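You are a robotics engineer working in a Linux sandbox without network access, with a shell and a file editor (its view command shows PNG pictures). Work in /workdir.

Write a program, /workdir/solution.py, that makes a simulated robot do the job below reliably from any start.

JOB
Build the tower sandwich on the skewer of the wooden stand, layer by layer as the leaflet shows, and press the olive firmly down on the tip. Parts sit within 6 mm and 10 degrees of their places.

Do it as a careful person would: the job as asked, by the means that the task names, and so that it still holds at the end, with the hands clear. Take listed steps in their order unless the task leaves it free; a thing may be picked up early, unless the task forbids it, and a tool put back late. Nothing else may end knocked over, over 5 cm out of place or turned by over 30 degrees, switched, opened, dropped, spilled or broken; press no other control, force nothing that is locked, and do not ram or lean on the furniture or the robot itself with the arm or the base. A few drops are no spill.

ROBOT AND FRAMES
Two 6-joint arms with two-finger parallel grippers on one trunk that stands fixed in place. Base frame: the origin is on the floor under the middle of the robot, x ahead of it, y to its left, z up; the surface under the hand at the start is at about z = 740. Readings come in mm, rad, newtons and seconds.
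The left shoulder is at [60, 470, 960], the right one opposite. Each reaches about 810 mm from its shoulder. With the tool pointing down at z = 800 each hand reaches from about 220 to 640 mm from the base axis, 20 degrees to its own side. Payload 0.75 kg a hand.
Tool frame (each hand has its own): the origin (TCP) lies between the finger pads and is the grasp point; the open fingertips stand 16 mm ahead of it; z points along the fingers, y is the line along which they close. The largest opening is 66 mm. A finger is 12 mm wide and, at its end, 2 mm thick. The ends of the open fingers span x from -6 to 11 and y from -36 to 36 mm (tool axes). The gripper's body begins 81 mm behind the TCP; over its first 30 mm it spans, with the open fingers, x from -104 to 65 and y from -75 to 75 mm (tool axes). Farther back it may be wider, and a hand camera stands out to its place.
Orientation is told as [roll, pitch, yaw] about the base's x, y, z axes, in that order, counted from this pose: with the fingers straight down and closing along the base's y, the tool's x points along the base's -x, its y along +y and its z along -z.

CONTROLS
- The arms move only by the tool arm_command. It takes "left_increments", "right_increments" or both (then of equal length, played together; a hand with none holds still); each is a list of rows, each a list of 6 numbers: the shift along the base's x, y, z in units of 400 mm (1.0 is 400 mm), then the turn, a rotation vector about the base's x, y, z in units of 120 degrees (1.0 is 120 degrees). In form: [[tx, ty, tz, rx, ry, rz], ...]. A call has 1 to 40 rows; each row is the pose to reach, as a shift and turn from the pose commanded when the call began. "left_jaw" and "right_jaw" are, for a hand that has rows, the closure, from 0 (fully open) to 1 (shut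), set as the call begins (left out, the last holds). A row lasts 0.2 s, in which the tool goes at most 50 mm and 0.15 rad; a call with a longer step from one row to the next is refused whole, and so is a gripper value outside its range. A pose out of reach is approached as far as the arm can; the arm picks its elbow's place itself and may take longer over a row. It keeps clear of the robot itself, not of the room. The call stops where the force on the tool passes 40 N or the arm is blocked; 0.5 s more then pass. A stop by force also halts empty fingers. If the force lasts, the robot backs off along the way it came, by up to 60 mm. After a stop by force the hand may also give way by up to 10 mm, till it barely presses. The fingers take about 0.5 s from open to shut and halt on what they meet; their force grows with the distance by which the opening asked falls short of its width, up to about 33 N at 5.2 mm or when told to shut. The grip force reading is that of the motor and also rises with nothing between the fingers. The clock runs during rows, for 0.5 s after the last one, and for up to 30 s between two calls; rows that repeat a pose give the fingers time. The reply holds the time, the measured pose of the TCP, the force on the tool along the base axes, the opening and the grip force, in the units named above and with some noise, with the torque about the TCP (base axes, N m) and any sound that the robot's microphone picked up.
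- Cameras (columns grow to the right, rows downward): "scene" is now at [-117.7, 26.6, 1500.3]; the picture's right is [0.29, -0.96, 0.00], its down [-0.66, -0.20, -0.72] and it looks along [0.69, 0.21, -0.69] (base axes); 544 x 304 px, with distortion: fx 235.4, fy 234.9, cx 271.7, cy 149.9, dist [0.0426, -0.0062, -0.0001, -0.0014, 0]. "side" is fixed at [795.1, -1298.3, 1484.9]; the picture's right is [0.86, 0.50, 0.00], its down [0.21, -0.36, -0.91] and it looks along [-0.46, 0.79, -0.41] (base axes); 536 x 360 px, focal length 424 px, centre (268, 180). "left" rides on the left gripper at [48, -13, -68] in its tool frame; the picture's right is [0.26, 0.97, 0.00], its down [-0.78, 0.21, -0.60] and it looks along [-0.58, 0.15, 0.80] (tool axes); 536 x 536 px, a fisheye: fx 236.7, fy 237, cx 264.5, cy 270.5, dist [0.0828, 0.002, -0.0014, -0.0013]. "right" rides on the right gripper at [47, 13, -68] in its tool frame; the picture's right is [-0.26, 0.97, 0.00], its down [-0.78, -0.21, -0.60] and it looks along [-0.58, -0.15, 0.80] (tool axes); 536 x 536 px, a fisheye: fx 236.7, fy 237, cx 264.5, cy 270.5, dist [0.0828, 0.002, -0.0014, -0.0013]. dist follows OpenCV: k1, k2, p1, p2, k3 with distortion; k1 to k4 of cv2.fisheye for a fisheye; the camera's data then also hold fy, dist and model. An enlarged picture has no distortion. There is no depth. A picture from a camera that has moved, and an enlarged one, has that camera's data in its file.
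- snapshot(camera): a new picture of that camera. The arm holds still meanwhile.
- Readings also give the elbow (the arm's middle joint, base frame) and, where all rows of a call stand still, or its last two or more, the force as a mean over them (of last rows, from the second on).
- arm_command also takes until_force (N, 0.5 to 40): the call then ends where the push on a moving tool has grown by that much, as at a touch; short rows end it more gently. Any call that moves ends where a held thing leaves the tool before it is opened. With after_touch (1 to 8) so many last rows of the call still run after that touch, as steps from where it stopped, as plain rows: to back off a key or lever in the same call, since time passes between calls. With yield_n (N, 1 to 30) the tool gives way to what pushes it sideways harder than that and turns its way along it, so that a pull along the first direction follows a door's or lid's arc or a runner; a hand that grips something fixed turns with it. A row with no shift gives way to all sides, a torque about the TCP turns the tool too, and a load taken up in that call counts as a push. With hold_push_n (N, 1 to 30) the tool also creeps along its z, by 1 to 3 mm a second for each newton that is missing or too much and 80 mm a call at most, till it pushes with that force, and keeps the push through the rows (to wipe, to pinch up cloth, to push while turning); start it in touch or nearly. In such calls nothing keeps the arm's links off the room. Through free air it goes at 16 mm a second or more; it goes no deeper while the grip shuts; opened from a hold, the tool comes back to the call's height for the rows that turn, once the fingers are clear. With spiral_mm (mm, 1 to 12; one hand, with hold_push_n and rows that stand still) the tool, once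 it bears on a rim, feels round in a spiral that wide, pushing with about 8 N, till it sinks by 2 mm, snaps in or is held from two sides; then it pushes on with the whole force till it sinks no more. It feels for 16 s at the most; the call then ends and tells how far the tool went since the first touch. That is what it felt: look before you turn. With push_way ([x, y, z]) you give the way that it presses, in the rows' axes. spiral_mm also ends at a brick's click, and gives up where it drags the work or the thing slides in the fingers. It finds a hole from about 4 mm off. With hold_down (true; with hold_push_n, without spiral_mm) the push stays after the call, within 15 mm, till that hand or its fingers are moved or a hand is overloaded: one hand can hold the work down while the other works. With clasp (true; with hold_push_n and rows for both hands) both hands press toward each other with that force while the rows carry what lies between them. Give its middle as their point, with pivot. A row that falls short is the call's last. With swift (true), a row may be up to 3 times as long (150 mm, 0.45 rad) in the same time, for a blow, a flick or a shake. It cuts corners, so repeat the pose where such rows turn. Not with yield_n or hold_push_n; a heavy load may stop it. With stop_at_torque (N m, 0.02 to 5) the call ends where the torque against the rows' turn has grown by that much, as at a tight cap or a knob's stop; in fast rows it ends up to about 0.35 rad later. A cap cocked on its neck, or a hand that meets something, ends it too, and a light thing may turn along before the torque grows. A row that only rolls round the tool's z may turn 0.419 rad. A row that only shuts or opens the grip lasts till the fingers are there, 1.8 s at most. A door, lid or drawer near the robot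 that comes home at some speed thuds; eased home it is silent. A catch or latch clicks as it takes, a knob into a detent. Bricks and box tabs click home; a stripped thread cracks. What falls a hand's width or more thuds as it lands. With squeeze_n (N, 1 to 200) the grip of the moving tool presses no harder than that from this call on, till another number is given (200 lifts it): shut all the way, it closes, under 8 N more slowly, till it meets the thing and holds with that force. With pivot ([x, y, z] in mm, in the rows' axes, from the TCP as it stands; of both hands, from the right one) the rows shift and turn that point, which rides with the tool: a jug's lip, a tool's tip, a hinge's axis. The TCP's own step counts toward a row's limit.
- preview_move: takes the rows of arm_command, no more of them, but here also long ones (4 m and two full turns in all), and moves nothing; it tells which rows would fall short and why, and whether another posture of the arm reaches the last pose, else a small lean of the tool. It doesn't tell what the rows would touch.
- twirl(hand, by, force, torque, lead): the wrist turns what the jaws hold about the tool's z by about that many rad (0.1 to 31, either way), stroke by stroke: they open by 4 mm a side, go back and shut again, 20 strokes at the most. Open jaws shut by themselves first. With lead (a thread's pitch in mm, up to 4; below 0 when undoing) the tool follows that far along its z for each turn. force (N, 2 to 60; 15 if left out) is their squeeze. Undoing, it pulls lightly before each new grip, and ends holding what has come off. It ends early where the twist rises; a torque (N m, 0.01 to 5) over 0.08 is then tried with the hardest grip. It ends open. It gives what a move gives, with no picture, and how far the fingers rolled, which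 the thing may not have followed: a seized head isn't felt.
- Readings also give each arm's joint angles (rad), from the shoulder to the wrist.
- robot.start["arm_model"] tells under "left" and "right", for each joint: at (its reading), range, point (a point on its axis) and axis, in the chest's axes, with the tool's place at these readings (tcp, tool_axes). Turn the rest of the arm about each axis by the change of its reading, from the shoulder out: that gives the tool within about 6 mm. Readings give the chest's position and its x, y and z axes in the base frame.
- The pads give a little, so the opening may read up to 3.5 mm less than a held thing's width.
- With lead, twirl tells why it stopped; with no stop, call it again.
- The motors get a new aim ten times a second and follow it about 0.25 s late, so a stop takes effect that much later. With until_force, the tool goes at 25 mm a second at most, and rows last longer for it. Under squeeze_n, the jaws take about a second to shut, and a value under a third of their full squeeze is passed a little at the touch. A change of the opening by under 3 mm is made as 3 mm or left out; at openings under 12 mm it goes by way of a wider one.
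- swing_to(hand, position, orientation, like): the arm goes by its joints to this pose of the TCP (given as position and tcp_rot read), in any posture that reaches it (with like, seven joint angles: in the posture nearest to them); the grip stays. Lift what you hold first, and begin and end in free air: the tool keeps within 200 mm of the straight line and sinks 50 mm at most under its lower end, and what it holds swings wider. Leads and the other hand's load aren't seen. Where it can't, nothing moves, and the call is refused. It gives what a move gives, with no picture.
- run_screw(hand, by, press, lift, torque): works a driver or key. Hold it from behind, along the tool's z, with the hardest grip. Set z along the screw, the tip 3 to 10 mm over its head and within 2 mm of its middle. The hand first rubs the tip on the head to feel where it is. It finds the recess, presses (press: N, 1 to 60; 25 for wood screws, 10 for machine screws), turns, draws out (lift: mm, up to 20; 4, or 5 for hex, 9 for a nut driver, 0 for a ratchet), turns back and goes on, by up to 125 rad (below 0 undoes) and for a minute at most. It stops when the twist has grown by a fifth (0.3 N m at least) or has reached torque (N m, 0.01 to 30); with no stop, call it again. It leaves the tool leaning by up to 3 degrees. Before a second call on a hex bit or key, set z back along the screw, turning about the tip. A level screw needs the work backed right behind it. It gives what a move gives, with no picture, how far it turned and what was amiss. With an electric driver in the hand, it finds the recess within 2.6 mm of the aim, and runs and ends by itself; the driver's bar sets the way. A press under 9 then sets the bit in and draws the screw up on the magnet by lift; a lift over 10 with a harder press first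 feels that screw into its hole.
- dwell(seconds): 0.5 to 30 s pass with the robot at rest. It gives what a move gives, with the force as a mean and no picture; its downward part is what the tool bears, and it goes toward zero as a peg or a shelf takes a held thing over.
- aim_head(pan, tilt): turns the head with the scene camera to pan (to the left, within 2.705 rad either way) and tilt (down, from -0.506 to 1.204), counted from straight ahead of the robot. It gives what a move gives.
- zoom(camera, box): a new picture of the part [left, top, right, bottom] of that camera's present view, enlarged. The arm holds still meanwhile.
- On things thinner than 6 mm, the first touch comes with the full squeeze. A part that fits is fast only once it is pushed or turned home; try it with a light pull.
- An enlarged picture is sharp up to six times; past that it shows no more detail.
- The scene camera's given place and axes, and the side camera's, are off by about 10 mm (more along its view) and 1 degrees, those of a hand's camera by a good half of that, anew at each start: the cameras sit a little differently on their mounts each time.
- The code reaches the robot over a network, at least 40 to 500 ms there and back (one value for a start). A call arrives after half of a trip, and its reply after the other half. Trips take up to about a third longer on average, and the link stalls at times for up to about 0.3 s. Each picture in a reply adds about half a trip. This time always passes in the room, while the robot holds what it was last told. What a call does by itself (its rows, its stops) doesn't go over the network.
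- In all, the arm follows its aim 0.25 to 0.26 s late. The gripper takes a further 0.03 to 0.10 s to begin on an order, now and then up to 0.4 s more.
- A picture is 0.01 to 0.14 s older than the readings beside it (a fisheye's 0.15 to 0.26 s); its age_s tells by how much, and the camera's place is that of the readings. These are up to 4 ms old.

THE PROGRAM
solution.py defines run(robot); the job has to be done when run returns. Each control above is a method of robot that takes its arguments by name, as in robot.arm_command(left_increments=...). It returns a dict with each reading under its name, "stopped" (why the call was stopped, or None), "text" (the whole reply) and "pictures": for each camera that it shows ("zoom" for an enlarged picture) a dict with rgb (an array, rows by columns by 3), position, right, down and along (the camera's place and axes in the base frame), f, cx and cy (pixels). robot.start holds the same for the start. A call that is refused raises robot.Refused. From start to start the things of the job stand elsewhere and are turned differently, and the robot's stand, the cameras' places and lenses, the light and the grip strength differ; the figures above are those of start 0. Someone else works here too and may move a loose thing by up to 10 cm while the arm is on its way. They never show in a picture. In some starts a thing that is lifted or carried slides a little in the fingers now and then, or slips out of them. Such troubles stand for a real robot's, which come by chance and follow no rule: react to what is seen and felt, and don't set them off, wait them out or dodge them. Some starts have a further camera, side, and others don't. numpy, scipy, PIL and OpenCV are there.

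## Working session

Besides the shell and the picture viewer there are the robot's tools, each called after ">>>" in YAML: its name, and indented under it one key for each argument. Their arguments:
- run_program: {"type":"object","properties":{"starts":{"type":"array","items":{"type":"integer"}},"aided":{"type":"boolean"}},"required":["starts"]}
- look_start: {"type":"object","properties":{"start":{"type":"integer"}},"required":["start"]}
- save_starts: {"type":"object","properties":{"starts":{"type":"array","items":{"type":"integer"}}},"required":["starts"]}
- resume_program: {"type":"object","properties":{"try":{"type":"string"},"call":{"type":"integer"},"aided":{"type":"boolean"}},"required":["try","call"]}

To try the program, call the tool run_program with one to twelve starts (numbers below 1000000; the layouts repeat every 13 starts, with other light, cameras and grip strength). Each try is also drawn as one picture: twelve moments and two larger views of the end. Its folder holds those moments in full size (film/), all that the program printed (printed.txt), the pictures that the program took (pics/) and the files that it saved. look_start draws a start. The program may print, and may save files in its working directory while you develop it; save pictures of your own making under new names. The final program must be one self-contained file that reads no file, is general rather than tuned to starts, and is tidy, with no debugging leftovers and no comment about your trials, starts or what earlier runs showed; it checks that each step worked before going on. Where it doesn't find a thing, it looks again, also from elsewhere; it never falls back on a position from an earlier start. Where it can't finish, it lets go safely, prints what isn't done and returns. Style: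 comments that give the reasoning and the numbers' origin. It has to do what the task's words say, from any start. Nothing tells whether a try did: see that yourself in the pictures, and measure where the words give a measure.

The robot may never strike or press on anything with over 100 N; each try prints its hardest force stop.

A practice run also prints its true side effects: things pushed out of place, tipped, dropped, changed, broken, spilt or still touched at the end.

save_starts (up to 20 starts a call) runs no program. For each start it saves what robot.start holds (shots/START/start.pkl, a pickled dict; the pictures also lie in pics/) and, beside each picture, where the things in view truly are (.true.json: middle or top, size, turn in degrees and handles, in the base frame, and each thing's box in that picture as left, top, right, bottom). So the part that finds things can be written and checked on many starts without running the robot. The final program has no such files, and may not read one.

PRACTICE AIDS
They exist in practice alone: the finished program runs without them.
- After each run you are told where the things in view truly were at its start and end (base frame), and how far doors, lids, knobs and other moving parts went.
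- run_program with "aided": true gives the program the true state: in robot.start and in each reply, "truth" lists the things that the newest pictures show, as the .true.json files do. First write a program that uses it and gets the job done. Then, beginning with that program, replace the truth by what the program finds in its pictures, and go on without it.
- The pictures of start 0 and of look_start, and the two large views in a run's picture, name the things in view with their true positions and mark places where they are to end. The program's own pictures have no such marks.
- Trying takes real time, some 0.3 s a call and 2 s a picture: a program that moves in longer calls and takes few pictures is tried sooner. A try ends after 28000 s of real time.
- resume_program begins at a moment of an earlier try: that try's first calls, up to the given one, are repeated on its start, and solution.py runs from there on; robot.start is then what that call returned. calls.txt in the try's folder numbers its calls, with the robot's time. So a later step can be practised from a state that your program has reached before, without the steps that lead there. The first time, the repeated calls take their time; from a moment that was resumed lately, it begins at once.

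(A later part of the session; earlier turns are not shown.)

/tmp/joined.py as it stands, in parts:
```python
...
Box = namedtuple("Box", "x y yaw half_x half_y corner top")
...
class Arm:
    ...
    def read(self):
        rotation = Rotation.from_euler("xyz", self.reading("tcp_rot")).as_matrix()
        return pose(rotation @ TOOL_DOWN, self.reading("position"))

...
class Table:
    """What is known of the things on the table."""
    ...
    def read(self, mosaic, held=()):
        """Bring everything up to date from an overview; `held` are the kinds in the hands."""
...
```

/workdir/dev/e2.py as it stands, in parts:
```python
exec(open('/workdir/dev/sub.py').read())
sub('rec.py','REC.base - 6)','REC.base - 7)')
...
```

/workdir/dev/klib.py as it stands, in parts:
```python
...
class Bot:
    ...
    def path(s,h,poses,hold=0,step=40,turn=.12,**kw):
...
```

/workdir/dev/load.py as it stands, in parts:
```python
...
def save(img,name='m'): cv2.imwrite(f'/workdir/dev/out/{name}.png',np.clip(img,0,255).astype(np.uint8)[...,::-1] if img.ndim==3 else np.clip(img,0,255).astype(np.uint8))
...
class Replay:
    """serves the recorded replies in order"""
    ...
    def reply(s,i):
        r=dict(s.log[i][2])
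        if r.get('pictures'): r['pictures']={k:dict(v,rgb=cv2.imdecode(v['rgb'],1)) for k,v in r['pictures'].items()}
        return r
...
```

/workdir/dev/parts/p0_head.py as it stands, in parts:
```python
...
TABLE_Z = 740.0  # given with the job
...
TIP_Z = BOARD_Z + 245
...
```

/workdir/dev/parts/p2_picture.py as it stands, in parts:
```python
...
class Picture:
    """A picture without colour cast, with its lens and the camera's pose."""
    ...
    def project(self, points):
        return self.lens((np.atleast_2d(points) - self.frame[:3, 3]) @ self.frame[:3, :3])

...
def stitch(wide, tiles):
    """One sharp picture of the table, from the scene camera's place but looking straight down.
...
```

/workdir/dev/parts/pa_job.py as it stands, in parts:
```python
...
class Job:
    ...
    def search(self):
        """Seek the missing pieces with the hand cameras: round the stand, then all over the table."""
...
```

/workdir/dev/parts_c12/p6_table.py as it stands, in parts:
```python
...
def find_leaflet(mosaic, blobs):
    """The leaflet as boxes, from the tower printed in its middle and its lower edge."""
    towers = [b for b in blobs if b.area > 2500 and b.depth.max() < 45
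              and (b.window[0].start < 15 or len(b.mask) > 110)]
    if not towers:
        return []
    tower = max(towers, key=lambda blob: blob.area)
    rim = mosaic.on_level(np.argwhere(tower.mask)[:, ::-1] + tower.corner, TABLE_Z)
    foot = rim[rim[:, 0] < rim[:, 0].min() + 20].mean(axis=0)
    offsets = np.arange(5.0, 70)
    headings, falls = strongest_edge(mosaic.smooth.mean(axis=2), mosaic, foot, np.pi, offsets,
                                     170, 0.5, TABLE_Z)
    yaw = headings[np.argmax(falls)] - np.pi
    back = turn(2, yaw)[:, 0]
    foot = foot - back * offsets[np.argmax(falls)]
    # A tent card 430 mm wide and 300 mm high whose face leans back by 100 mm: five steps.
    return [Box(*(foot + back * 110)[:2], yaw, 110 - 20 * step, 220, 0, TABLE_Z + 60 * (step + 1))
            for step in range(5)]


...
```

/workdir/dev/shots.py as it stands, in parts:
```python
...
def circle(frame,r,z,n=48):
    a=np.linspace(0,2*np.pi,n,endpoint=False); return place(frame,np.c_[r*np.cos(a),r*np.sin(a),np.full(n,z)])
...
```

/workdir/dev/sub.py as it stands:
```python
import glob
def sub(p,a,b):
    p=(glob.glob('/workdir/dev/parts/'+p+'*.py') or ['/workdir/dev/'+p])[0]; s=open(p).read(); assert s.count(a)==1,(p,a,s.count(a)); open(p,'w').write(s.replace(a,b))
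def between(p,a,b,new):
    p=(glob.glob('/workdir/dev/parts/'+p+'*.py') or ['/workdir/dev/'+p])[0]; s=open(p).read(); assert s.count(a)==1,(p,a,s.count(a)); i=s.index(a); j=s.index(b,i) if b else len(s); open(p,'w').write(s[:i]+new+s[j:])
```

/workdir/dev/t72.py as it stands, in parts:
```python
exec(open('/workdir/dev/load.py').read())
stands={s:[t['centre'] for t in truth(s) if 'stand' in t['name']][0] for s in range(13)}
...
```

>>> run_program:
  starts: [1001,1002,1003,1005,1006,1007,802,803,804,805,806,801]

```text
start 1001: the program ran to its end; ended at 17 s after 14 calls; force stops 0; side effects: none; picture: runs/053_start1001/film.png
truly, at the start (base frame, mm): wooden skewer stand middle [515.0, 106.0, 874.0], turned 87.0 degrees; large toast square middle [628.0, 313.0, 758.0], turned -92.0 degrees; chicken patty middle [645.0, 197.0, 758.0], turned 87.0 degrees; cheddar square middle [351.0, -79.0, 756.0], turned 150.0 degrees; tomato round middle [644.0, -289.0, 756.0], turned -111.0 degrees; large toast square middle [674.0, 440.0, 757.0], turned -151.0 degrees; omelette square middle [502.0, 242.0, 757.0], turned 10.0 degrees; sausage round middle [457.0, -296.0, 757.0], turned 160.0 degrees; tomato round middle [683.0, -191.0, 752.0], turned 71.0 degrees; medium toast square middle [367.0, 288.0, 758.0], turned 124.0 degrees; cheddar square middle [629.0, -116.0, 756.0], turned -83.0 degrees; sausage round middle [514.0, -190.0, 757.0], turned -2.0 degrees; cucumber round middle [392.0, -231.0, 756.0], turned 80.0 degrees; medium toast square middle [522.0, 479.0, 758.0], turned -121.0 degrees; cucumber round middle [390.0, -165.0, 756.0], turned 51.0 degrees; small toast square middle [364.0, 208.0, 758.0], turned 119.0 degrees
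truly, at the end (base frame, mm): wooden skewer stand middle [515.0, 106.0, 874.0], turned 87.0 degrees; large toast square middle [628.0, 313.0, 758.0], turned -92.0 degrees; chicken patty middle [645.0, 197.0, 758.0], turned 87.0 degrees; cheddar square middle [351.0, -79.0, 756.0], turned 150.0 degrees; tomato round middle [644.0, -289.0, 756.0], turned -111.0 degrees; large toast square middle [674.0, 440.0, 757.0], turned -151.0 degrees; omelette square middle [502.0, 242.0, 757.0], turned 10.0 degrees; sausage round middle [457.0, -296.0, 757.0], turned 160.0 degrees; tomato round middle [683.0, -191.0, 752.0], turned 71.0 degrees; medium toast square middle [367.0, 288.0, 758.0], turned 124.0 degrees; cheddar square middle [629.0, -116.0, 756.0], turned -83.0 degrees; sausage round middle [514.0, -190.0, 757.0], turned -2.0 degrees; cucumber round middle [392.0, -231.0, 756.0], turned 80.0 degrees; medium toast square middle [522.0, 479.0, 758.0], turned -121.0 degrees; cucumber round middle [390.0, -165.0, 756.0], turned 51.0 degrees; small toast square middle [364.0, 208.0, 758.0], turned 119.0 degrees
real 11 s {'arm_command': 4, 'aim_head': 0, 'dwell': 0, 'snapshot': 1, 'zoom': 3} cpu 2 MB 370

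start 1002: the program ran to its end; ended at 17 s after 14 calls; force stops 0; side effects: none; picture: runs/053_start1002/film.png
truly, at the start (base frame, mm): wooden skewer stand middle [384.0, 118.0, 874.0], turned -81.0 degrees; large toast square middle [672.0, 383.0, 746.0], turned 153.0 degrees; chicken patty middle [573.0, 295.0, 758.0], turned 19.0 degrees; cheddar square middle [377.0, -94.0, 756.0], turned 174.0 degrees; tomato round middle [588.0, -286.0, 756.0], turned 63.0 degrees; large toast square middle [582.0, 508.0, 758.0], turned -30.0 degrees; omelette square middle [465.0, 245.0, 757.0], turned -91.0 degrees; sausage round middle [497.0, -244.0, 757.0], turned 85.0 degrees; tomato round middle [541.0, -163.0, 756.0], turned -103.0 degrees; medium toast square middle [449.0, 336.0, 758.0], turned -108.0 degrees; cheddar square middle [575.0, 133.0, 756.0], turned -136.0 degrees; sausage round middle [429.0, -257.0, 757.0], turned 173.0 degrees; cucumber round middle [335.0, -239.0, 756.0], turned -141.0 degrees; medium toast square middle [445.0, 519.0, 758.0], turned 51.0 degrees; cucumber round middle [335.0, -166.0, 756.0], turned 122.0 degrees; small toast square middle [296.0, 421.0, 757.0], turned -126.0 degrees
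truly, at the end (base frame, mm): wooden skewer stand middle [384.0, 118.0, 874.0], turned -81.0 degrees; large toast square middle [672.0, 383.0, 746.0], turned 153.0 degrees; chicken patty middle [573.0, 295.0, 758.0], turned 19.0 degrees; cheddar square middle [377.0, -94.0, 756.0], turned 174.0 degrees; tomato round middle [588.0, -286.0, 756.0], turned 63.0 degrees; large toast square middle [582.0, 508.0, 758.0], turned -30.0 degrees; omelette square middle [465.0, 245.0, 757.0], turned -91.0 degrees; sausage round middle [497.0, -244.0, 757.0], turned 85.0 degrees; tomato round middle [541.0, -163.0, 756.0], turned -103.0 degrees; medium toast square middle [449.0, 336.0, 758.0], turned -108.0 degrees; cheddar square middle [575.0, 133.0, 756.0], turned -136.0 degrees; sausage round middle [429.0, -257.0, 757.0], turned 173.0 degrees; cucumber round middle [335.0, -239.0, 756.0], turned -141.0 degrees; medium toast square middle [445.0, 519.0, 758.0], turned 51.0 degrees; cucumber round middle [335.0, -166.0, 756.0], turned 122.0 degrees; small toast square middle [296.0, 421.0, 757.0], turned -126.0 degrees
real 11 s {'arm_command': 4, 'aim_head': 0, 'dwell': 1, 'snapshot': 0, 'zoom': 4} cpu 2 MB 369

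start 1003: the program ran to its end; ended at 13 s after 14 calls; force stops 0; side effects: none; picture: runs/053_start1003/film.png
truly, at the start (base frame, mm): wooden skewer stand middle [450.0, 90.0, 874.0], turned -90.0 degrees; large toast square middle [705.0, 395.0, 746.0], turned 20.0 degrees; chicken patty middle [573.0, 150.0, 758.0], turned -103.0 degrees; cheddar square middle [294.0, -53.0, 754.0], turned 129.0 degrees; tomato round middle [535.0, -241.0, 756.0], turned 157.0 degrees; large toast square middle [610.0, 513.0, 758.0], turned 53.0 degrees; omelette square middle [449.0, 230.0, 757.0], turned -114.0 degrees; sausage round middle [611.0, -315.0, 757.0], turned 6.0 degrees; tomato round middle [560.0, -160.0, 756.0], turned -91.0 degrees; medium toast square middle [305.0, 372.0, 758.0], turned -100.0 degrees; cheddar square middle [710.0, -192.0, 744.0], turned 87.0 degrees; sausage round middle [364.0, -219.0, 757.0], turned -100.0 degrees; cucumber round middle [419.0, -307.0, 756.0], turned -5.0 degrees; medium toast square middle [475.0, 419.0, 758.0], turned -43.0 degrees; cucumber round middle [375.0, -160.0, 756.0], turned -86.0 degrees; small toast square middle [314.0, 16.0, 758.0], turned -128.0 degrees
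truly, at the end (base frame, mm): wooden skewer stand middle [450.0, 90.0, 874.0], turned -90.0 degrees; large toast square middle [705.0, 395.0, 746.0], turned 20.0 degrees; chicken patty middle [573.0, 150.0, 758.0], turned -103.0 degrees; cheddar square middle [294.0, -53.0, 754.0], turned 129.0 degrees; tomato round middle [535.0, -241.0, 756.0], turned 157.0 degrees; large toast square middle [610.0, 513.0, 758.0], turned 53.0 degrees; omelette square middle [449.0, 230.0, 757.0], turned -114.0 degrees; sausage round middle [611.0, -315.0, 757.0], turned 6.0 degrees; tomato round middle [560.0, -160.0, 756.0], turned -91.0 degrees; medium toast square middle [305.0, 372.0, 758.0], turned -100.0 degrees; cheddar square middle [710.0, -192.0, 744.0], turned 87.0 degrees; sausage round middle [364.0, -219.0, 757.0], turned -100.0 degrees; cucumber round middle [419.0, -307.0, 756.0], turned -5.0 degrees; medium toast square middle [475.0, 419.0, 758.0], turned -43.0 degrees; cucumber round middle [375.0, -160.0, 756.0], turned -86.0 degrees; small toast square middle [314.0, 16.0, 758.0], turned -128.0 degrees
real 10 s {'arm_command': 4, 'aim_head': 0, 'dwell': 0, 'snapshot': 1, 'zoom': 3} cpu 2 MB 369

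start 1005: the program ran to its end; ended at 14 s after 14 calls; force stops 0; side effects: none; picture: runs/053_start1005/film.png
truly, at the start (base frame, mm): wooden skewer stand middle [438.0, 41.0, 874.0], turned -91.0 degrees; large toast square middle [677.0, 368.0, 746.0], turned -16.0 degrees; chicken patty middle [568.0, 125.0, 758.0], turned -171.0 degrees; cheddar square middle [291.0, -118.0, 756.0], turned -23.0 degrees; tomato round middle [608.0, -321.0, 754.0], turned 58.0 degrees; large toast square middle [546.0, 339.0, 758.0], turned -113.0 degrees; omelette square middle [468.0, 204.0, 757.0], turned 125.0 degrees; sausage round middle [474.0, -231.0, 757.0], turned -141.0 degrees; tomato round middle [543.0, -211.0, 756.0], turned -92.0 degrees; medium toast square middle [358.0, 284.0, 758.0], turned 104.0 degrees; cheddar square middle [508.0, -113.0, 756.0], turned 87.0 degrees; sausage round middle [430.0, -363.0, 757.0], turned 164.0 degrees; cucumber round middle [357.0, -358.0, 756.0], turned -108.0 degrees; medium toast square middle [345.0, 414.0, 758.0], turned -12.0 degrees; cucumber round middle [383.0, -280.0, 756.0], turned -64.0 degrees; small toast square middle [297.0, 94.0, 758.0], turned -158.0 degrees
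truly, at the end (base frame, mm): wooden skewer stand middle [438.0, 41.0, 874.0], turned -91.0 degrees; large toast square middle [677.0, 368.0, 746.0], turned -16.0 degrees; chicken patty middle [568.0, 125.0, 758.0], turned -171.0 degrees; cheddar square middle [291.0, -118.0, 756.0], turned -23.0 degrees; tomato round middle [608.0, -321.0, 754.0], turned 58.0 degrees; large toast square middle [546.0, 339.0, 758.0], turned -113.0 degrees; omelette square middle [468.0, 204.0, 757.0], turned 125.0 degrees; sausage round middle [474.0, -231.0, 757.0], turned -141.0 degrees; tomato round middle [543.0, -211.0, 756.0], turned -92.0 degrees; medium toast square middle [358.0, 284.0, 758.0], turned 104.0 degrees; cheddar square middle [508.0, -113.0, 756.0], turned 87.0 degrees; sausage round middle [430.0, -363.0, 757.0], turned 164.0 degrees; cucumber round middle [357.0, -358.0, 756.0], turned -108.0 degrees; medium toast square middle [345.0, 414.0, 758.0], turned -12.0 degrees; cucumber round middle [383.0, -280.0, 756.0], turned -64.0 degrees; small toast square middle [297.0, 94.0, 758.0], turned -158.0 degrees
real 10 s {'arm_command': 4, 'aim_head': 0, 'dwell': 0, 'snapshot': 0, 'zoom': 3} cpu 2 MB 370

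start 1006: the program ran to its end; ended at 15 s after 14 calls; force stops 0; side effects: none; picture: runs/053_start1006/film.png
truly, at the start (base frame, mm): wooden skewer stand middle [434.0, 127.0, 874.0], turned 76.0 degrees; large toast square middle [699.0, 515.0, 746.0], turned -79.0 degrees; chicken patty middle [703.0, 405.0, 746.0], turned -83.0 degrees; cheddar square middle [420.0, -51.0, 756.0], turned 157.0 degrees; tomato round middle [601.0, -111.0, 756.0], turned -89.0 degrees; large toast square middle [484.0, 569.0, 758.0], turned -150.0 degrees; omelette square middle [479.0, 292.0, 757.0], turned 7.0 degrees; sausage round middle [457.0, -254.0, 757.0], turned -147.0 degrees; tomato round middle [497.0, -120.0, 756.0], turned 133.0 degrees; medium toast square middle [388.0, 390.0, 758.0], turned -142.0 degrees; cheddar square middle [698.0, -204.0, 744.0], turned 18.0 degrees; sausage round middle [389.0, -258.0, 757.0], turned 11.0 degrees; cucumber round middle [318.0, -230.0, 756.0], turned 106.0 degrees; medium toast square middle [428.0, 470.0, 758.0], turned -106.0 degrees; cucumber round middle [315.0, -138.0, 756.0], turned 156.0 degrees; small toast square middle [314.0, 410.0, 758.0], turned -53.0 degrees
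truly, at the end (base frame, mm): wooden skewer stand middle [434.0, 127.0, 874.0], turned 76.0 degrees; large toast square middle [699.0, 515.0, 746.0], turned -79.0 degrees; chicken patty middle [703.0, 405.0, 746.0], turned -83.0 degrees; cheddar square middle [420.0, -51.0, 756.0], turned 157.0 degrees; tomato round middle [601.0, -111.0, 756.0], turned -89.0 degrees; large toast square middle [484.0, 569.0, 758.0], turned -150.0 degrees; omelette square middle [479.0, 292.0, 757.0], turned 7.0 degrees; sausage round middle [457.0, -254.0, 757.0], turned -147.0 degrees; tomato round middle [497.0, -120.0, 756.0], turned 133.0 degrees; medium toast square middle [388.0, 390.0, 758.0], turned -142.0 degrees; cheddar square middle [698.0, -204.0, 744.0], turned 18.0 degrees; sausage round middle [389.0, -258.0, 757.0], turned 11.0 degrees; cucumber round middle [318.0, -230.0, 756.0], turned 106.0 degrees; medium toast square middle [428.0, 470.0, 758.0], turned -106.0 degrees; cucumber round middle [315.0, -138.0, 756.0], turned 156.0 degrees; small toast square middle [314.0, 410.0, 758.0], turned -53.0 degrees
real 11 s {'arm_command': 4, 'aim_head': 0, 'dwell': 0, 'snapshot': 1, 'zoom': 4} cpu 2 MB 369

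start 1007: the program ran to its end; ended at 14 s after 14 calls; force stops 0; side effects: none; picture: runs/053_start1007/film.png
truly, at the start (base frame, mm): wooden skewer stand middle [450.0, -2.0, 874.0], turned -115.0 degrees; large toast square middle [600.0, 293.0, 758.0], turned -89.0 degrees; chicken patty middle [608.0, 86.0, 758.0], turned -121.0 degrees; cheddar square middle [438.0, -141.0, 756.0], turned -174.0 degrees; tomato round middle [372.0, -368.0, 756.0], turned 56.0 degrees; large toast square middle [625.0, 472.0, 758.0], turned -50.0 degrees; omelette square middle [506.0, 197.0, 757.0], turned -90.0 degrees; sausage round middle [511.0, -356.0, 757.0], turned -128.0 degrees; tomato round middle [628.0, -223.0, 756.0], turned 165.0 degrees; medium toast square middle [505.0, 292.0, 758.0], turned -89.0 degrees; cheddar square middle [748.0, -283.0, 744.0], turned 32.0 degrees; sausage round middle [465.0, -275.0, 757.0], turned 64.0 degrees; cucumber round middle [655.0, -339.0, 756.0], turned 10.0 degrees; medium toast square middle [426.0, 390.0, 758.0], turned -109.0 degrees; cucumber round middle [381.0, -265.0, 756.0], turned 86.0 degrees; small toast square middle [405.0, 236.0, 758.0], turned 133.0 degrees
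truly, at the end (base frame, mm): wooden skewer stand middle [450.0, -2.0, 874.0], turned -115.0 degrees; large toast square middle [600.0, 293.0, 758.0], turned -89.0 degrees; chicken patty middle [608.0, 86.0, 758.0], turned -121.0 degrees; cheddar square middle [438.0, -141.0, 756.0], turned -174.0 degrees; tomato round middle [372.0, -368.0, 756.0], turned 56.0 degrees; large toast square middle [625.0, 472.0, 758.0], turned -50.0 degrees; omelette square middle [506.0, 197.0, 757.0], turned -90.0 degrees; sausage round middle [511.0, -356.0, 757.0], turned -128.0 degrees; tomato round middle [628.0, -223.0, 756.0], turned 165.0 degrees; medium toast square middle [505.0, 292.0, 758.0], turned -89.0 degrees; cheddar square middle [748.0, -283.0, 744.0], turned 32.0 degrees; sausage round middle [465.0, -275.0, 757.0], turned 64.0 degrees; cucumber round middle [655.0, -339.0, 756.0], turned 10.0 degrees; medium toast square middle [426.0, 390.0, 758.0], turned -109.0 degrees; cucumber round middle [381.0, -265.0, 756.0], turned 86.0 degrees; small toast square middle [405.0, 236.0, 758.0], turned 133.0 degrees
real 11 s {'arm_command': 4, 'aim_head': 0, 'dwell': 0, 'snapshot': 1, 'zoom': 4} cpu 2 MB 369

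start 802: the program ran to its end; ended at 13 s after 14 calls; force stops 0; side effects: none; picture: runs/053_start802/film.png
truly, at the start (base frame, mm): wooden skewer stand middle [500.0, 140.0, 874.0], turned -90.0 degrees; large toast square middle [642.0, 382.0, 758.0], turned 165.0 degrees; chicken patty middle [610.0, 295.0, 758.0], turned -84.0 degrees; cheddar square middle [469.0, -292.0, 756.0], turned 165.0 degrees; tomato round middle [626.0, -144.0, 756.0], turned 5.0 degrees; large toast square middle [633.0, 516.0, 758.0], turned -121.0 degrees; omelette square middle [515.0, 295.0, 757.0], turned -91.0 degrees; sausage round middle [682.0, -266.0, 752.0], turned 20.0 degrees; tomato round middle [598.0, -269.0, 756.0], turned 79.0 degrees; medium toast square middle [473.0, 386.0, 758.0], turned -117.0 degrees; cheddar square middle [623.0, 130.0, 756.0], turned -63.0 degrees; sausage round middle [515.0, -110.0, 757.0], turned -86.0 degrees; cucumber round middle [509.0, -194.0, 756.0], turned 128.0 degrees; medium toast square middle [523.0, 536.0, 758.0], turned 60.0 degrees; cucumber round middle [418.0, -138.0, 756.0], turned -82.0 degrees; small toast square middle [403.0, 280.0, 758.0], turned -84.0 degrees
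truly, at the end (base frame, mm): wooden skewer stand middle [500.0, 140.0, 874.0], turned -90.0 degrees; large toast square middle [642.0, 382.0, 758.0], turned 165.0 degrees; chicken patty middle [610.0, 295.0, 758.0], turned -84.0 degrees; cheddar square middle [469.0, -292.0, 756.0], turned 165.0 degrees; tomato round middle [626.0, -144.0, 756.0], turned 5.0 degrees; large toast square middle [633.0, 516.0, 758.0], turned -121.0 degrees; omelette square middle [515.0, 295.0, 757.0], turned -91.0 degrees; sausage round middle [682.0, -266.0, 752.0], turned 20.0 degrees; tomato round middle [598.0, -269.0, 756.0], turned 79.0 degrees; medium toast square middle [473.0, 386.0, 758.0], turned -117.0 degrees; cheddar square middle [623.0, 130.0, 756.0], turned -63.0 degrees; sausage round middle [515.0, -110.0, 757.0], turned -86.0 degrees; cucumber round middle [509.0, -194.0, 756.0], turned 128.0 degrees; medium toast square middle [523.0, 536.0, 758.0], turned 60.0 degrees; cucumber round middle [418.0, -138.0, 756.0], turned -82.0 degrees; small toast square middle [403.0, 280.0, 758.0], turned -84.0 degrees
real 11 s {'arm_command': 4, 'aim_head': 0, 'dwell': 1, 'snapshot': 1, 'zoom': 4} cpu 2 MB 370

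start 803: the program ran to its end; ended at 14 s after 14 calls; force stops 0; side effects: none; picture: runs/053_start803/film.png
truly, at the start (base frame, mm): wooden skewer stand middle [450.0, 190.0, 874.0], turned -90.0 degrees; large toast square middle [581.0, 437.0, 758.0], turned -18.0 degrees; chicken patty middle [544.0, 316.0, 758.0], turned 111.0 degrees; cheddar square middle [440.0, -224.0, 756.0], turned -8.0 degrees; tomato round middle [630.0, -88.0, 753.0], turned -75.0 degrees; large toast square middle [536.0, 575.0, 758.0], turned 160.0 degrees; omelette square middle [423.0, 328.0, 757.0], turned 85.0 degrees; sausage round middle [635.0, -171.0, 752.0], turned -97.0 degrees; tomato round middle [537.0, -111.0, 756.0], turned -111.0 degrees; medium toast square middle [301.0, 583.0, 758.0], turned -31.0 degrees; cheddar square middle [586.0, 16.0, 756.0], turned -169.0 degrees; sausage round middle [465.0, -60.0, 757.0], turned -86.0 degrees; cucumber round middle [321.0, -201.0, 756.0], turned 136.0 degrees; medium toast square middle [448.0, 574.0, 758.0], turned -10.0 degrees; cucumber round middle [438.0, -116.0, 756.0], turned -3.0 degrees; small toast square middle [294.0, 499.0, 756.0], turned -48.0 degrees
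truly, at the end (base frame, mm): wooden skewer stand middle [450.0, 190.0, 874.0], turned -90.0 degrees; large toast square middle [581.0, 437.0, 758.0], turned -18.0 degrees; chicken patty middle [544.0, 316.0, 758.0], turned 111.0 degrees; cheddar square middle [440.0, -224.0, 756.0], turned -8.0 degrees; tomato round middle [630.0, -88.0, 753.0], turned -75.0 degrees; large toast square middle [536.0, 575.0, 758.0], turned 160.0 degrees; omelette square middle [423.0, 328.0, 757.0], turned 85.0 degrees; sausage round middle [635.0, -171.0, 752.0], turned -97.0 degrees; tomato round middle [537.0, -111.0, 756.0], turned -111.0 degrees; medium toast square middle [301.0, 583.0, 758.0], turned -31.0 degrees; cheddar square middle [586.0, 16.0, 756.0], turned -169.0 degrees; sausage round middle [465.0, -60.0, 757.0], turned -86.0 degrees; cucumber round middle [321.0, -201.0, 756.0], turned 136.0 degrees; medium toast square middle [448.0, 574.0, 758.0], turned -10.0 degrees; cucumber round middle [438.0, -116.0, 756.0], turned -3.0 degrees; small toast square middle [294.0, 499.0, 756.0], turned -48.0 degrees
real 10 s {'arm_command': 4, 'aim_head': 0, 'dwell': 1, 'snapshot': 1, 'zoom': 3} cpu 2 MB 370

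start 804: the program ran to its end; ended at 19 s after 14 calls; force stops 0; side effects: none; picture: runs/053_start804/film.png
truly, at the start (base frame, mm): wooden skewer stand middle [404.0, 54.0, 874.0], turned 2.0 degrees; large toast square middle [560.0, 340.0, 758.0], turned -90.0 degrees; chicken patty middle [567.0, 202.0, 758.0], turned 5.0 degrees; cheddar square middle [292.0, -96.0, 753.0], turned -99.0 degrees; tomato round middle [599.0, -317.0, 756.0], turned 106.0 degrees; large toast square middle [582.0, 459.0, 758.0], turned 52.0 degrees; omelette square middle [465.0, 245.0, 757.0], turned -91.0 degrees; sausage round middle [488.0, -230.0, 757.0], turned 149.0 degrees; tomato round middle [408.0, -297.0, 756.0], turned 92.0 degrees; medium toast square middle [381.0, 317.0, 758.0], turned 42.0 degrees; cheddar square middle [666.0, -209.0, 744.0], turned -169.0 degrees; sausage round middle [558.0, -195.0, 757.0], turned -81.0 degrees; cucumber round middle [339.0, -240.0, 756.0], turned 53.0 degrees; medium toast square middle [353.0, 509.0, 758.0], turned 5.0 degrees; cucumber round middle [375.0, -160.0, 756.0], turned -86.0 degrees; small toast square middle [313.0, 189.0, 758.0], turned -62.0 degrees
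truly, at the end (base frame, mm): wooden skewer stand middle [404.0, 54.0, 874.0], turned 2.0 degrees; large toast square middle [560.0, 340.0, 758.0], turned -90.0 degrees; chicken patty middle [567.0, 202.0, 758.0], turned 5.0 degrees; cheddar square middle [292.0, -96.0, 753.0], turned -99.0 degrees; tomato round middle [599.0, -317.0, 756.0], turned 106.0 degrees; large toast square middle [582.0, 459.0, 758.0], turned 52.0 degrees; omelette square middle [465.0, 245.0, 757.0], turned -91.0 degrees; sausage round middle [488.0, -230.0, 757.0], turned 149.0 degrees; tomato round middle [408.0, -297.0, 756.0], turned 92.0 degrees; medium toast square middle [381.0, 317.0, 758.0], turned 42.0 degrees; cheddar square middle [666.0, -209.0, 744.0], turned -169.0 degrees; sausage round middle [558.0, -195.0, 757.0], turned -81.0 degrees; cucumber round middle [339.0, -240.0, 756.0], turned 53.0 degrees; medium toast square middle [353.0, 509.0, 758.0], turned 5.0 degrees; cucumber round middle [375.0, -160.0, 756.0], turned -86.0 degrees; small toast square middle [313.0, 189.0, 758.0], turned -62.0 degrees
real 13 s {'arm_command': 5, 'aim_head': 0, 'dwell': 0, 'snapshot': 1, 'zoom': 4} cpu 2 MB 370

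start 805: the program ran to its end; ended at 18 s after 14 calls; force stops 0; side effects: none; picture: runs/053_start805/film.png
truly, at the start (base frame, mm): wooden skewer stand middle [470.0, 19.0, 874.0], turned 9.0 degrees; large toast square middle [758.0, 320.0, 746.0], turned 49.0 degrees; chicken patty middle [640.0, 191.0, 758.0], turned 99.0 degrees; cheddar square middle [477.0, -126.0, 756.0], turned 103.0 degrees; tomato round middle [540.0, -359.0, 756.0], turned -136.0 degrees; large toast square middle [657.0, 431.0, 758.0], turned -119.0 degrees; omelette square middle [529.0, 178.0, 757.0], turned -58.0 degrees; sausage round middle [463.0, -362.0, 757.0], turned -148.0 degrees; tomato round middle [610.0, -210.0, 756.0], turned -91.0 degrees; medium toast square middle [446.0, 278.0, 758.0], turned -97.0 degrees; cheddar square middle [645.0, 70.0, 756.0], turned -180.0 degrees; sausage round middle [680.0, -300.0, 753.0], turned -53.0 degrees; cucumber round middle [534.0, -230.0, 756.0], turned 123.0 degrees; medium toast square middle [513.0, 469.0, 758.0], turned 114.0 degrees; cucumber round middle [399.0, -222.0, 756.0], turned 70.0 degrees; small toast square middle [369.0, 332.0, 758.0], turned 129.0 degrees
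truly, at the end (base frame, mm): wooden skewer stand middle [470.0, 19.0, 874.0], turned 9.0 degrees; large toast square middle [758.0, 320.0, 746.0], turned 49.0 degrees; chicken patty middle [640.0, 191.0, 758.0], turned 99.0 degrees; cheddar square middle [477.0, -126.0, 756.0], turned 103.0 degrees; tomato round middle [540.0, -359.0, 756.0], turned -136.0 degrees; large toast square middle [657.0, 431.0, 758.0], turned -119.0 degrees; omelette square middle [529.0, 178.0, 757.0], turned -58.0 degrees; sausage round middle [463.0, -362.0, 757.0], turned -148.0 degrees; tomato round middle [610.0, -210.0, 756.0], turned -91.0 degrees; medium toast square middle [446.0, 278.0, 758.0], turned -97.0 degrees; cheddar square middle [645.0, 70.0, 756.0], turned -180.0 degrees; sausage round middle [680.0, -300.0, 753.0], turned -53.0 degrees; cucumber round middle [534.0, -230.0, 756.0], turned 123.0 degrees; medium toast square middle [513.0, 469.0, 758.0], turned 114.0 degrees; cucumber round middle [399.0, -222.0, 756.0], turned 70.0 degrees; small toast square middle [369.0, 332.0, 758.0], turned 129.0 degrees
real 12 s {'arm_command': 4, 'aim_head': 0, 'dwell': 1, 'snapshot': 1, 'zoom': 5} cpu 2 MB 370

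start 806: the program ran to its end; ended at 15 s after 14 calls; force stops 0; side effects: none; picture: runs/053_start806/film.png
truly, at the start (base frame, mm): wooden skewer stand middle [515.0, 106.0, 874.0], turned 87.0 degrees; large toast square middle [628.0, 313.0, 758.0], turned -92.0 degrees; chicken patty middle [645.0, 197.0, 758.0], turned 87.0 degrees; cheddar square middle [351.0, -79.0, 756.0], turned 150.0 degrees; tomato round middle [644.0, -289.0, 756.0], turned -111.0 degrees; large toast square middle [674.0, 440.0, 757.0], turned -151.0 degrees; omelette square middle [502.0, 242.0, 757.0], turned 10.0 degrees; sausage round middle [457.0, -296.0, 757.0], turned 160.0 degrees; tomato round middle [683.0, -191.0, 752.0], turned 71.0 degrees; medium toast square middle [367.0, 288.0, 758.0], turned 124.0 degrees; cheddar square middle [629.0, -116.0, 756.0], turned -83.0 degrees; sausage round middle [514.0, -190.0, 757.0], turned -2.0 degrees; cucumber round middle [392.0, -231.0, 756.0], turned 80.0 degrees; medium toast square middle [522.0, 479.0, 758.0], turned -121.0 degrees; cucumber round middle [390.0, -165.0, 756.0], turned 51.0 degrees; small toast square middle [364.0, 208.0, 758.0], turned 119.0 degrees
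truly, at the end (base frame, mm): wooden skewer stand middle [515.0, 106.0, 874.0], turned 87.0 degrees; large toast square middle [628.0, 313.0, 758.0], turned -92.0 degrees; chicken patty middle [645.0, 197.0, 758.0], turned 87.0 degrees; cheddar square middle [351.0, -79.0, 756.0], turned 150.0 degrees; tomato round middle [644.0, -289.0, 756.0], turned -111.0 degrees; large toast square middle [674.0, 440.0, 757.0], turned -151.0 degrees; omelette square middle [502.0, 242.0, 757.0], turned 10.0 degrees; sausage round middle [457.0, -296.0, 757.0], turned 160.0 degrees; tomato round middle [683.0, -191.0, 752.0], turned 71.0 degrees; medium toast square middle [367.0, 288.0, 758.0], turned 124.0 degrees; cheddar square middle [629.0, -116.0, 756.0], turned -83.0 degrees; sausage round middle [514.0, -190.0, 757.0], turned -2.0 degrees; cucumber round middle [392.0, -231.0, 756.0], turned 80.0 degrees; medium toast square middle [522.0, 479.0, 758.0], turned -121.0 degrees; cucumber round middle [390.0, -165.0, 756.0], turned 51.0 degrees; small toast square middle [364.0, 208.0, 758.0], turned 119.0 degrees
real 11 s {'arm_command': 4, 'aim_head': 0, 'dwell': 1, 'snapshot': 1, 'zoom': 3} cpu 2 MB 348

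start 801: the program ran to its end; ended at 14 s after 14 calls; force stops 0; side effects: none; picture: runs/053_start801/film.png
truly, at the start (base frame, mm): wooden skewer stand middle [442.0, 95.0, 874.0], turned 166.0 degrees; large toast square middle [601.0, 332.0, 758.0], turned -90.0 degrees; chicken patty middle [620.0, 197.0, 758.0], turned -179.0 degrees; cheddar square middle [465.0, -167.0, 756.0], turned 30.0 degrees; tomato round middle [651.0, -316.0, 756.0], turned 68.0 degrees; large toast square middle [531.0, 503.0, 758.0], turned -43.0 degrees; omelette square middle [506.0, 238.0, 757.0], turned -91.0 degrees; sausage round middle [505.0, -296.0, 757.0], turned 1.0 degrees; tomato round middle [636.0, -170.0, 756.0], turned -11.0 degrees; medium toast square middle [345.0, 360.0, 758.0], turned 78.0 degrees; cheddar square middle [606.0, 84.0, 756.0], turned 64.0 degrees; sausage round middle [562.0, -189.0, 757.0], turned -75.0 degrees; cucumber round middle [431.0, -257.0, 756.0], turned 0.0 degrees; medium toast square middle [432.0, 519.0, 758.0], turned -93.0 degrees; cucumber round middle [380.0, -318.0, 756.0], turned -138.0 degrees; small toast square middle [345.0, 479.0, 758.0], turned -87.0 degrees
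truly, at the end (base frame, mm): wooden skewer stand middle [442.0, 95.0, 874.0], turned 166.0 degrees; large toast square middle [601.0, 332.0, 758.0], turned -90.0 degrees; chicken patty middle [620.0, 197.0, 758.0], turned -179.0 degrees; cheddar square middle [465.0, -167.0, 756.0], turned 30.0 degrees; tomato round middle [651.0, -316.0, 756.0], turned 68.0 degrees; large toast square middle [531.0, 503.0, 758.0], turned -43.0 degrees; omelette square middle [506.0, 238.0, 757.0], turned -91.0 degrees; sausage round middle [505.0, -296.0, 757.0], turned 1.0 degrees; tomato round middle [636.0, -170.0, 756.0], turned -11.0 degrees; medium toast square middle [345.0, 360.0, 758.0], turned 78.0 degrees; cheddar square middle [606.0, 84.0, 756.0], turned 64.0 degrees; sausage round middle [562.0, -189.0, 757.0], turned -75.0 degrees; cucumber round middle [431.0, -257.0, 756.0], turned 0.0 degrees; medium toast square middle [432.0, 519.0, 758.0], turned -93.0 degrees; cucumber round middle [380.0, -318.0, 756.0], turned -138.0 degrees; small toast square middle [345.0, 479.0, 758.0], turned -87.0 degrees
real 11 s {'arm_command': 4, 'aim_head': 0, 'dwell': 0, 'snapshot': 1, 'zoom': 4} cpu 2 MB 369
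```

```bash
cd /workdir && cat > dev/t73.py <<'E'
exec(open('/workdir/dev/load.py').read())
def note(*a): pass
ims=[]
for d in sorted(glob.glob('/workdir/runs/053_start*')):
    run=os.path.basename(d); rp=Replay(run); job=Job(rp)
    ps=[Picture(list(rp.reply(i)['pictures'].values())[0],job.link.tints['scene']) for i in range(6,14)]
    out=[]
    for far,n in ((880,7),(1060,8)):
        FAR_X=far; m=stitch(ps[0],ps[1:n]); t=Table(); t.read(m); out.append((m,t))
    (m0,t0),(m1,t1)=out
    top=m1.project([(*t1.stand,TIP_Z+15)])[0]
    same=sorted((p.kind.name,*np.round(p.middle)) for p in t0.pieces)==sorted((p.kind.name,*np.round(p.middle)) for p in t1.pieces)
    print(run,'white %.1f %.1f'%(m0.white,m1.white),'leaflet',np.array(t0.leaflet[0][:3]),np.array(t1.leaflet[0][:3]),'board',np.abs(np.array(t0.board)-np.array(t1.board)).max().round(2),'stand',np.abs(t0.stand-t1.stand).max().round(2),len(t0.pieces),len(t1.pieces),same,'top x %.0f'%(1060-top[1]))
    im=m1.rgb.copy(); cv2.circle(im,tuple(top.astype(int)),12,(255,0,255),2); ims.append(cv2.resize(im,(440,298),interpolation=cv2.INTER_AREA))
save(np.vstack([np.hstack(ims[i:i+3]) for i in range(0,12,3)]))
E
python3 dev/t73.py
```

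```text
053_start1001 white 251.2 249.1 leaflet [902.9   89.73  -0.14] [903.06  89.51  -0.14] board 0.5 stand 0.05 19 19 False top x 939
053_start1002 white 249.0 245.5 leaflet [771.24  62.23  -0.1 ] [771.37  62.11  -0.1 ] board 0.0 stand 0.0 19 19 True top x 644
053_start1003 white 243.0 241.3 leaflet [808.45 135.63   0.06] [808.74 135.85   0.06] board 0.0 stand 0.0 19 19 True top x 762
053_start1005 white 231.0 226.8 leaflet [768.11 -26.72  -0.01] [768.2  -26.34  -0.01] board 0.0 stand 0.0 19 19 True top x 717
053_start1006 white 226.3 223.5 leaflet [806.57 119.7    0.08] [807.27 119.8    0.08] board 0.0 stand 0.0 19 19 True top x 759
053_start1007 white 244.0 241.6 leaflet [862.02  54.32  -0.14] [861.8   55.21  -0.14] board 0.0 stand 0.0 19 19 False top x 787
053_start801 white 231.3 229.9 leaflet [843.29  38.82   0.12] [843.47  39.4    0.13] board 0.0 stand 0.0 19 19 False top x 756
053_start802 white 256.8 253.6 leaflet [852.69 102.87  -0.08] [852.38 103.97  -0.08] board 0.0 stand 0.0 19 19 False top x 859
053_start803 white 227.4 223.9 leaflet [790.25 243.66  -0.12] [790.41 243.52  -0.12] board 0.0 stand 0.0 19 19 False top x 753
053_start804 white 232.7 230.2 leaflet [822.9  107.32   0.03] [823.15 107.67   0.03] board 0.0 stand 0.0 19 19 True top x 718
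053_start805 white 236.0 233.9 leaflet [810.57  -7.17   0.05] [810.26  -6.82   0.05] board 0.0 stand 0.0 19 19 True top x 775
053_start806 white 239.5 237.0 leaflet [824.39  82.68  -0.12] [824.56  82.78  -0.12] board 0.0 stand 0.0 19 19 False top x 847
```

View /workdir/dev/out/m.png

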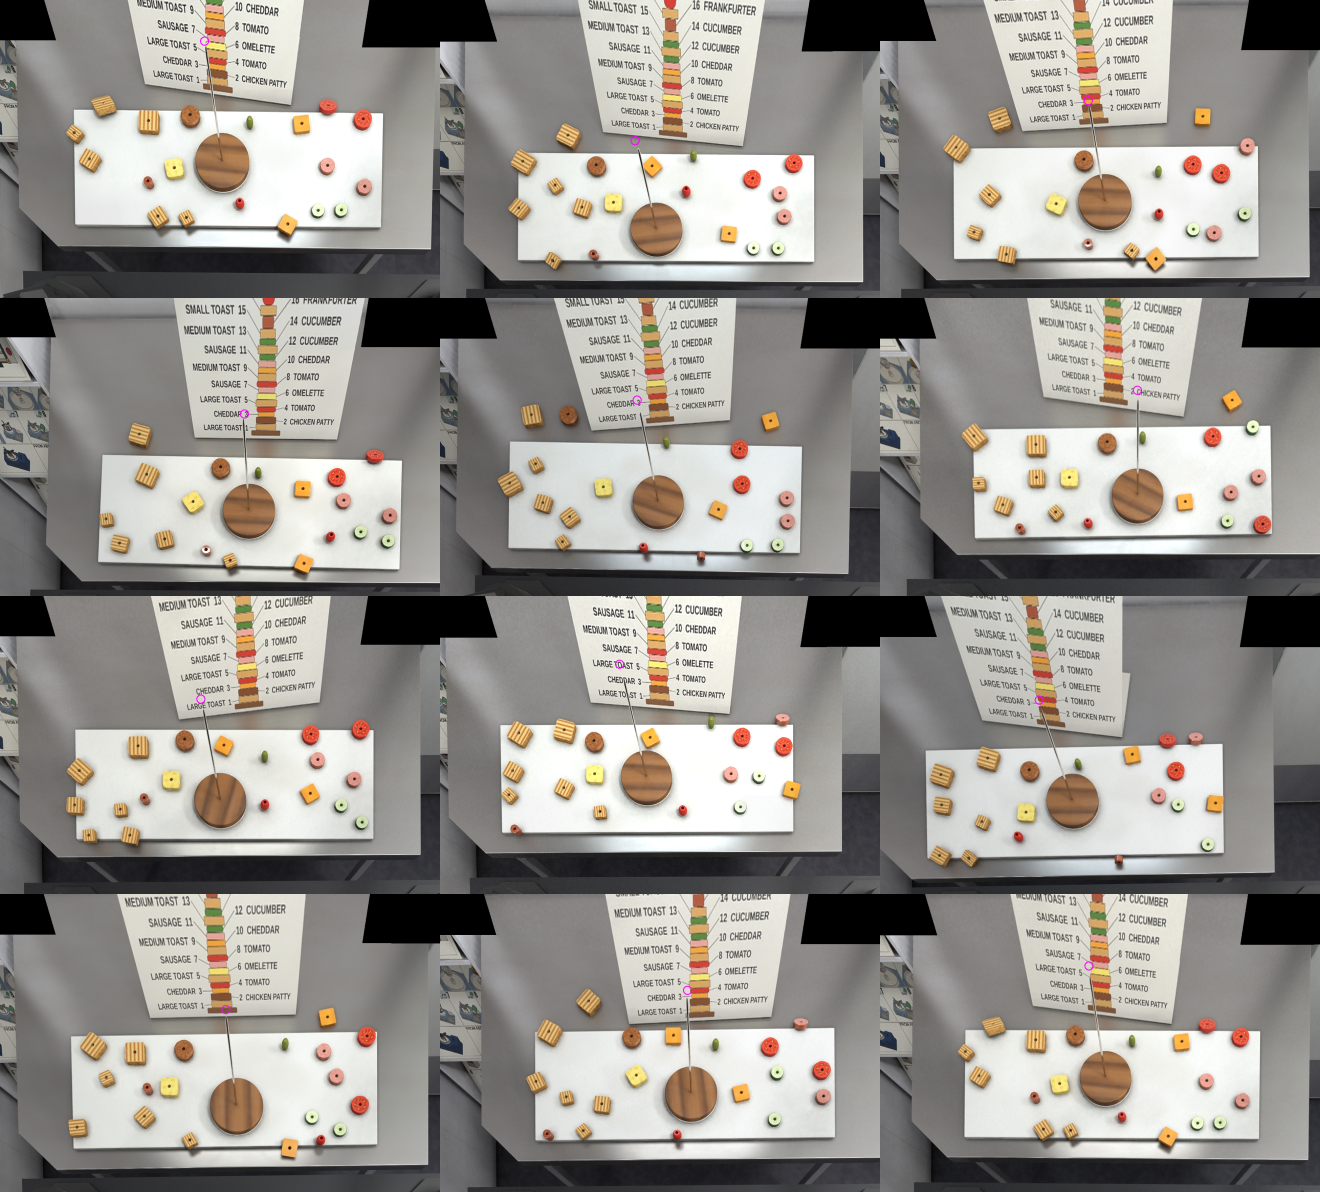

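```bash
cd /workdir && cat > dev/e3.py <<'E'
exec(open('/workdir/dev/sub.py').read())
sub('p6','''    # A tent card 430 mm wide and 300 mm high whose face leans back by 100 mm: five steps.
    return [Box(*(foot + back * 110)[:2], yaw, 110 - 20 * step, 220, 0, TABLE_Z + 60 * (step + 1))''',
'''    # A tent card 430 mm wide and 300 mm high whose face leans back by 100 mm: five steps. They
    # reach back over the table that it hides, so that nothing printed is taken for a piece.
    return [Box(*(foot + back * 200)[:2], yaw, 200 - 20 * step, 220, 0, TABLE_Z + 60 * (step + 1))''')
E
python3 dev/e3.py
cat > dev/t74.py <<'E'
import glob,re,collections
rows=[]
for f in sorted(glob.glob('/workdir/runs/04[0-8]_*/log.txt')+glob.glob('/workdir/runs/03[5-9]_*/log.txt')):
    L=open(f).read().split('\n'); prev=0
    last=None
    for l in L:
        m=re.search(r'grown\? (\S+) (\S+)',l)
        if m: last=(float(m[1]),float(m[2]),l)
        m=re.match(r'\s*(\d+) table (\d+)',l)
        if m:
            b=int(m[2])
            if last and b==prev+1: rows.append((b,last[0],last[1],f.split('/')[3],m[1]))
            prev=b; last=None
by=collections.defaultdict(list)
for r in rows: by[r[0]].append(r)
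for b in sorted(by):
    v=by[b]; print(b,len(v),'changed',[(r[1],r[3][4:].replace('start','')) for r in sorted(v,key=lambda r:r[1])[:3]],'cost',[(r[2],r[3][4:].replace('start','')) for r in sorted(v,key=lambda r:-r[2])[:3]])
E
python3 dev/t74.py
```

```text
1 55 changed [(0.09, '703'), (0.67, '705'), (0.95, '701')] cost [(6.8, '703'), (2.8, '504'), (2.6, '705')]
2 54 changed [(0.67, '705'), (0.94, '513'), (0.94, '808')] cost [(2.6, '705'), (0.8, '502'), (0.7, '625')]
3 54 changed [(1.0, '403'), (1.0, '404'), (1.0, '408')] cost [(3.0, '625'), (2.7, '504'), (1.4, '623')]
4 52 changed [(0.99, '705'), (1.0, '403'), (1.0, '404')] cost [(2.4, '625'), (1.6, '803'), (1.4, '404')]
5 52 changed [(0.99, '504'), (0.99, '511'), (0.99, '623')] cost [(1.7, '504'), (0.9, '513'), (0.8, '622')]
6 52 changed [(0.81, '504'), (0.83, '506'), (0.83, '623')] cost [(7.2, '504'), (4.4, '625'), (3.0, '506')]
7 52 changed [(0.98, '705'), (0.99, '508'), (0.99, '518')] cost [(1.2, '504'), (0.7, '625'), (0.5, '515')]
8 51 changed [(0.99, '705'), (1.0, '403'), (1.0, '404')] cost [(3.2, '625'), (2.0, '404'), (1.5, '803')]
9 51 changed [(0.99, '504'), (0.99, '508'), (0.99, '512')] cost [(1.4, '504'), (0.9, '502'), (0.8, '403')]
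10 50 changed [(0.93, '625'), (0.97, '502'), (0.97, '623')] cost [(3.2, '504'), (2.9, '625'), (1.9, '623')]
11 50 changed [(0.98, '705'), (0.99, '412'), (0.99, '413')] cost [(1.3, '504'), (0.7, '625'), (0.7, '803')]
12 50 changed [(0.96, '623'), (0.97, '501'), (0.97, '504')] cost [(0.8, '504'), (0.4, '506'), (0.4, '625')]
13 50 changed [(1.0, '403'), (1.0, '404'), (1.0, '408')] cost [(1.7, '504'), (0.9, '502'), (0.8, '506')]
14 50 changed [(0.98, '623'), (0.98, '805'), (0.99, '408')] cost [(1.1, '504'), (0.6, '625'), (0.5, '506')]
15 50 changed [(0.99, '813'), (1.0, '403'), (1.0, '404')] cost [(0.6, '504'), (0.2, '404'), (0.2, '502')]
16 50 changed [(1.0, '403'), (1.0, '404'), (1.0, '408')] cost [(1.0, '519'), (0.9, '504'), (0.7, '412')]
17 49 changed [(0.97, '806'), (0.99, '403'), (0.99, '501')] cost [(0.4, '504'), (0.2, '519'), (0.2, '625')]
18 49 changed [(0.98, '403'), (0.99, '624'), (1.0, '408')] cost [(1.0, '504'), (0.4, '519'), (0.2, '625')]
19 51 changed [(1.0, '316'), (1.0, '403'), (1.0, '408')] cost [(2.5, '519'), (2.1, '624'), (1.8, '403')]
```

```bash
cd /workdir && for s in 1002 1003 1004 1005 1006 1007; do echo "== $s"; cat runs/052_start$s/printed.txt; done; tail -75 runs/052_start1006/calls.txt | awk '{print $1,$2,$4}' | tr '\n' ';' | sed 's/arm_command/A/g; s/snapshot/S/g; s/zoom/Z/g'; echo; ls runs/052_start1006/pics | grep png | sort -n | tail -32 | tr '\n' ' '; echo; ls runs/052_start1003/pics | grep png | sort -n | tail -50 | tr '\n' ' '
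```

```text
== 1002
All layers are on the skewer, and the olive has snapped home.
== 1003
Layer 3: the left arm stopped in row 1 (left hand): the held thing left the tool; the commanded pose is now the measured one.
Layer 19: the olive isn't where it should be.
All layers are on the skewer, and the olive has snapped home.
== 1004
All layers are on the skewer, and the olive has snapped home.
== 1005
All layers are on the skewer, and the olive has snapped home.
== 1006
Layer 19: the olive hasn't snapped home.
All layers are on the skewer, and the olive has snapped home.
== 1007
Layer 4: the tomato sits awry in the fingers.
Layer 4: the right arm stopped in row 1 (right hand): the held thing left the tool; the commanded pose is now the measured one.
All layers are on the skewer, and the olive has snapped home.
874 1562.0 A;875 1567.8 A;876 1569.1 A;877 1569.3 S;878 1569.5 Z;879 1569.8 Z;880 1570.1 Z;881 1570.3 Z;882 1570.6 Z;883 1570.9 Z;884 1578.9 A;885 1580.2 A;886 1582.1 A;887 1583.6 A;888 1585.1 A;889 1586.5 A;890 1587.8 A;891 1589.1 A;892 1595.5 A;893 1595.7 S;894 1595.9 Z;895 1596.2 Z;896 1596.4 Z;897 1596.7 Z;898 1596.9 Z;899 1597.2 Z;900 1606.4 A;901 1606.5 Z;902 1607.9 A;903 1610.1 A;904 1611.6 A;905 1614.3 A;906 1615.8 A;907 1615.9 Z;908 1618.9 A;909 1619.0 Z;910 1621.4 A;911 1621.5 Z;912 1623.5 A;913 1625.0 A;914 1627.1 A;915 1627.2 Z;916 1629.3 A;917 1631.5 A;918 1633.1 A;919 1634.8 A;920 1640.6 A;921 1641.8 A;922 1642.0 S;923 1642.2 Z;924 1642.5 Z;925 1642.7 Z;926 1643.0 Z;927 1643.2 Z;928 1643.4 Z;929 1650.2 A;930 1652.3 A;931 1653.7 A;932 1655.8 A;933 1657.9 A;934 1660.0 A;935 1662.0 A;936 1664.1 A;937 1666.2 A;938 1668.3 A;939 1671.3 A;940 1674.2 A;941 1679.2 A;942 1679.4 S;943 1679.6 Z;944 1679.9 Z;945 1680.1 Z;946 1680.4 Z;947 1680.6 Z;948 1680.9 Z;
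925_zoom.png 926_zoom.png 927_zoom.png 928_zoom.png 929_zoom.png 930_zoom.png 940_scene.png 941_zoom.png 942_zoom.png 943_zoom.png 944_zoom.png 945_zoom.png 946_zoom.png 948_zoom.png 954_zoom.png 956_zoom.png 958_zoom.png 962_zoom.png 969_scene.png 970_zoom.png 971_zoom.png 972_zoom.png 973_zoom.png 974_zoom.png 975_zoom.png 989_scene.png 990_zoom.png 991_zoom.png 992_zoom.png 993_zoom.png 994_zoom.png 995_zoom.png 
702_zoom.png 704_zoom.png 708_zoom.png 711_zoom.png 719_scene.png 720_zoom.png 721_zoom.png 722_zoom.png 723_zoom.png 724_zoom.png 725_zoom.png 728_zoom.png 733_zoom.png 735_zoom.png 737_zoom.png 741_zoom.png 749_scene.png 750_zoom.png 751_zoom.png 752_zoom.png 753_zoom.png 754_zoom.png 755_zoom.png 757_zoom.png 759_scene.png 760_zoom.png 761_zoom.png 762_zoom.png 763_zoom.png 764_zoom.png 765_zoom.png 768_zoom.png 775_zoom.png 777_zoom.png 779_zoom.png 783_zoom.png 790_scene.png 791_zoom.png 792_zoom.png 793_zoom.png 794_zoom.png 795_zoom.png 796_zoom.png 808_scene.png 809_zoom.png 810_zoom.png 811_zoom.png 812_zoom.png 813_zoom.png 814_zoom.png 
```

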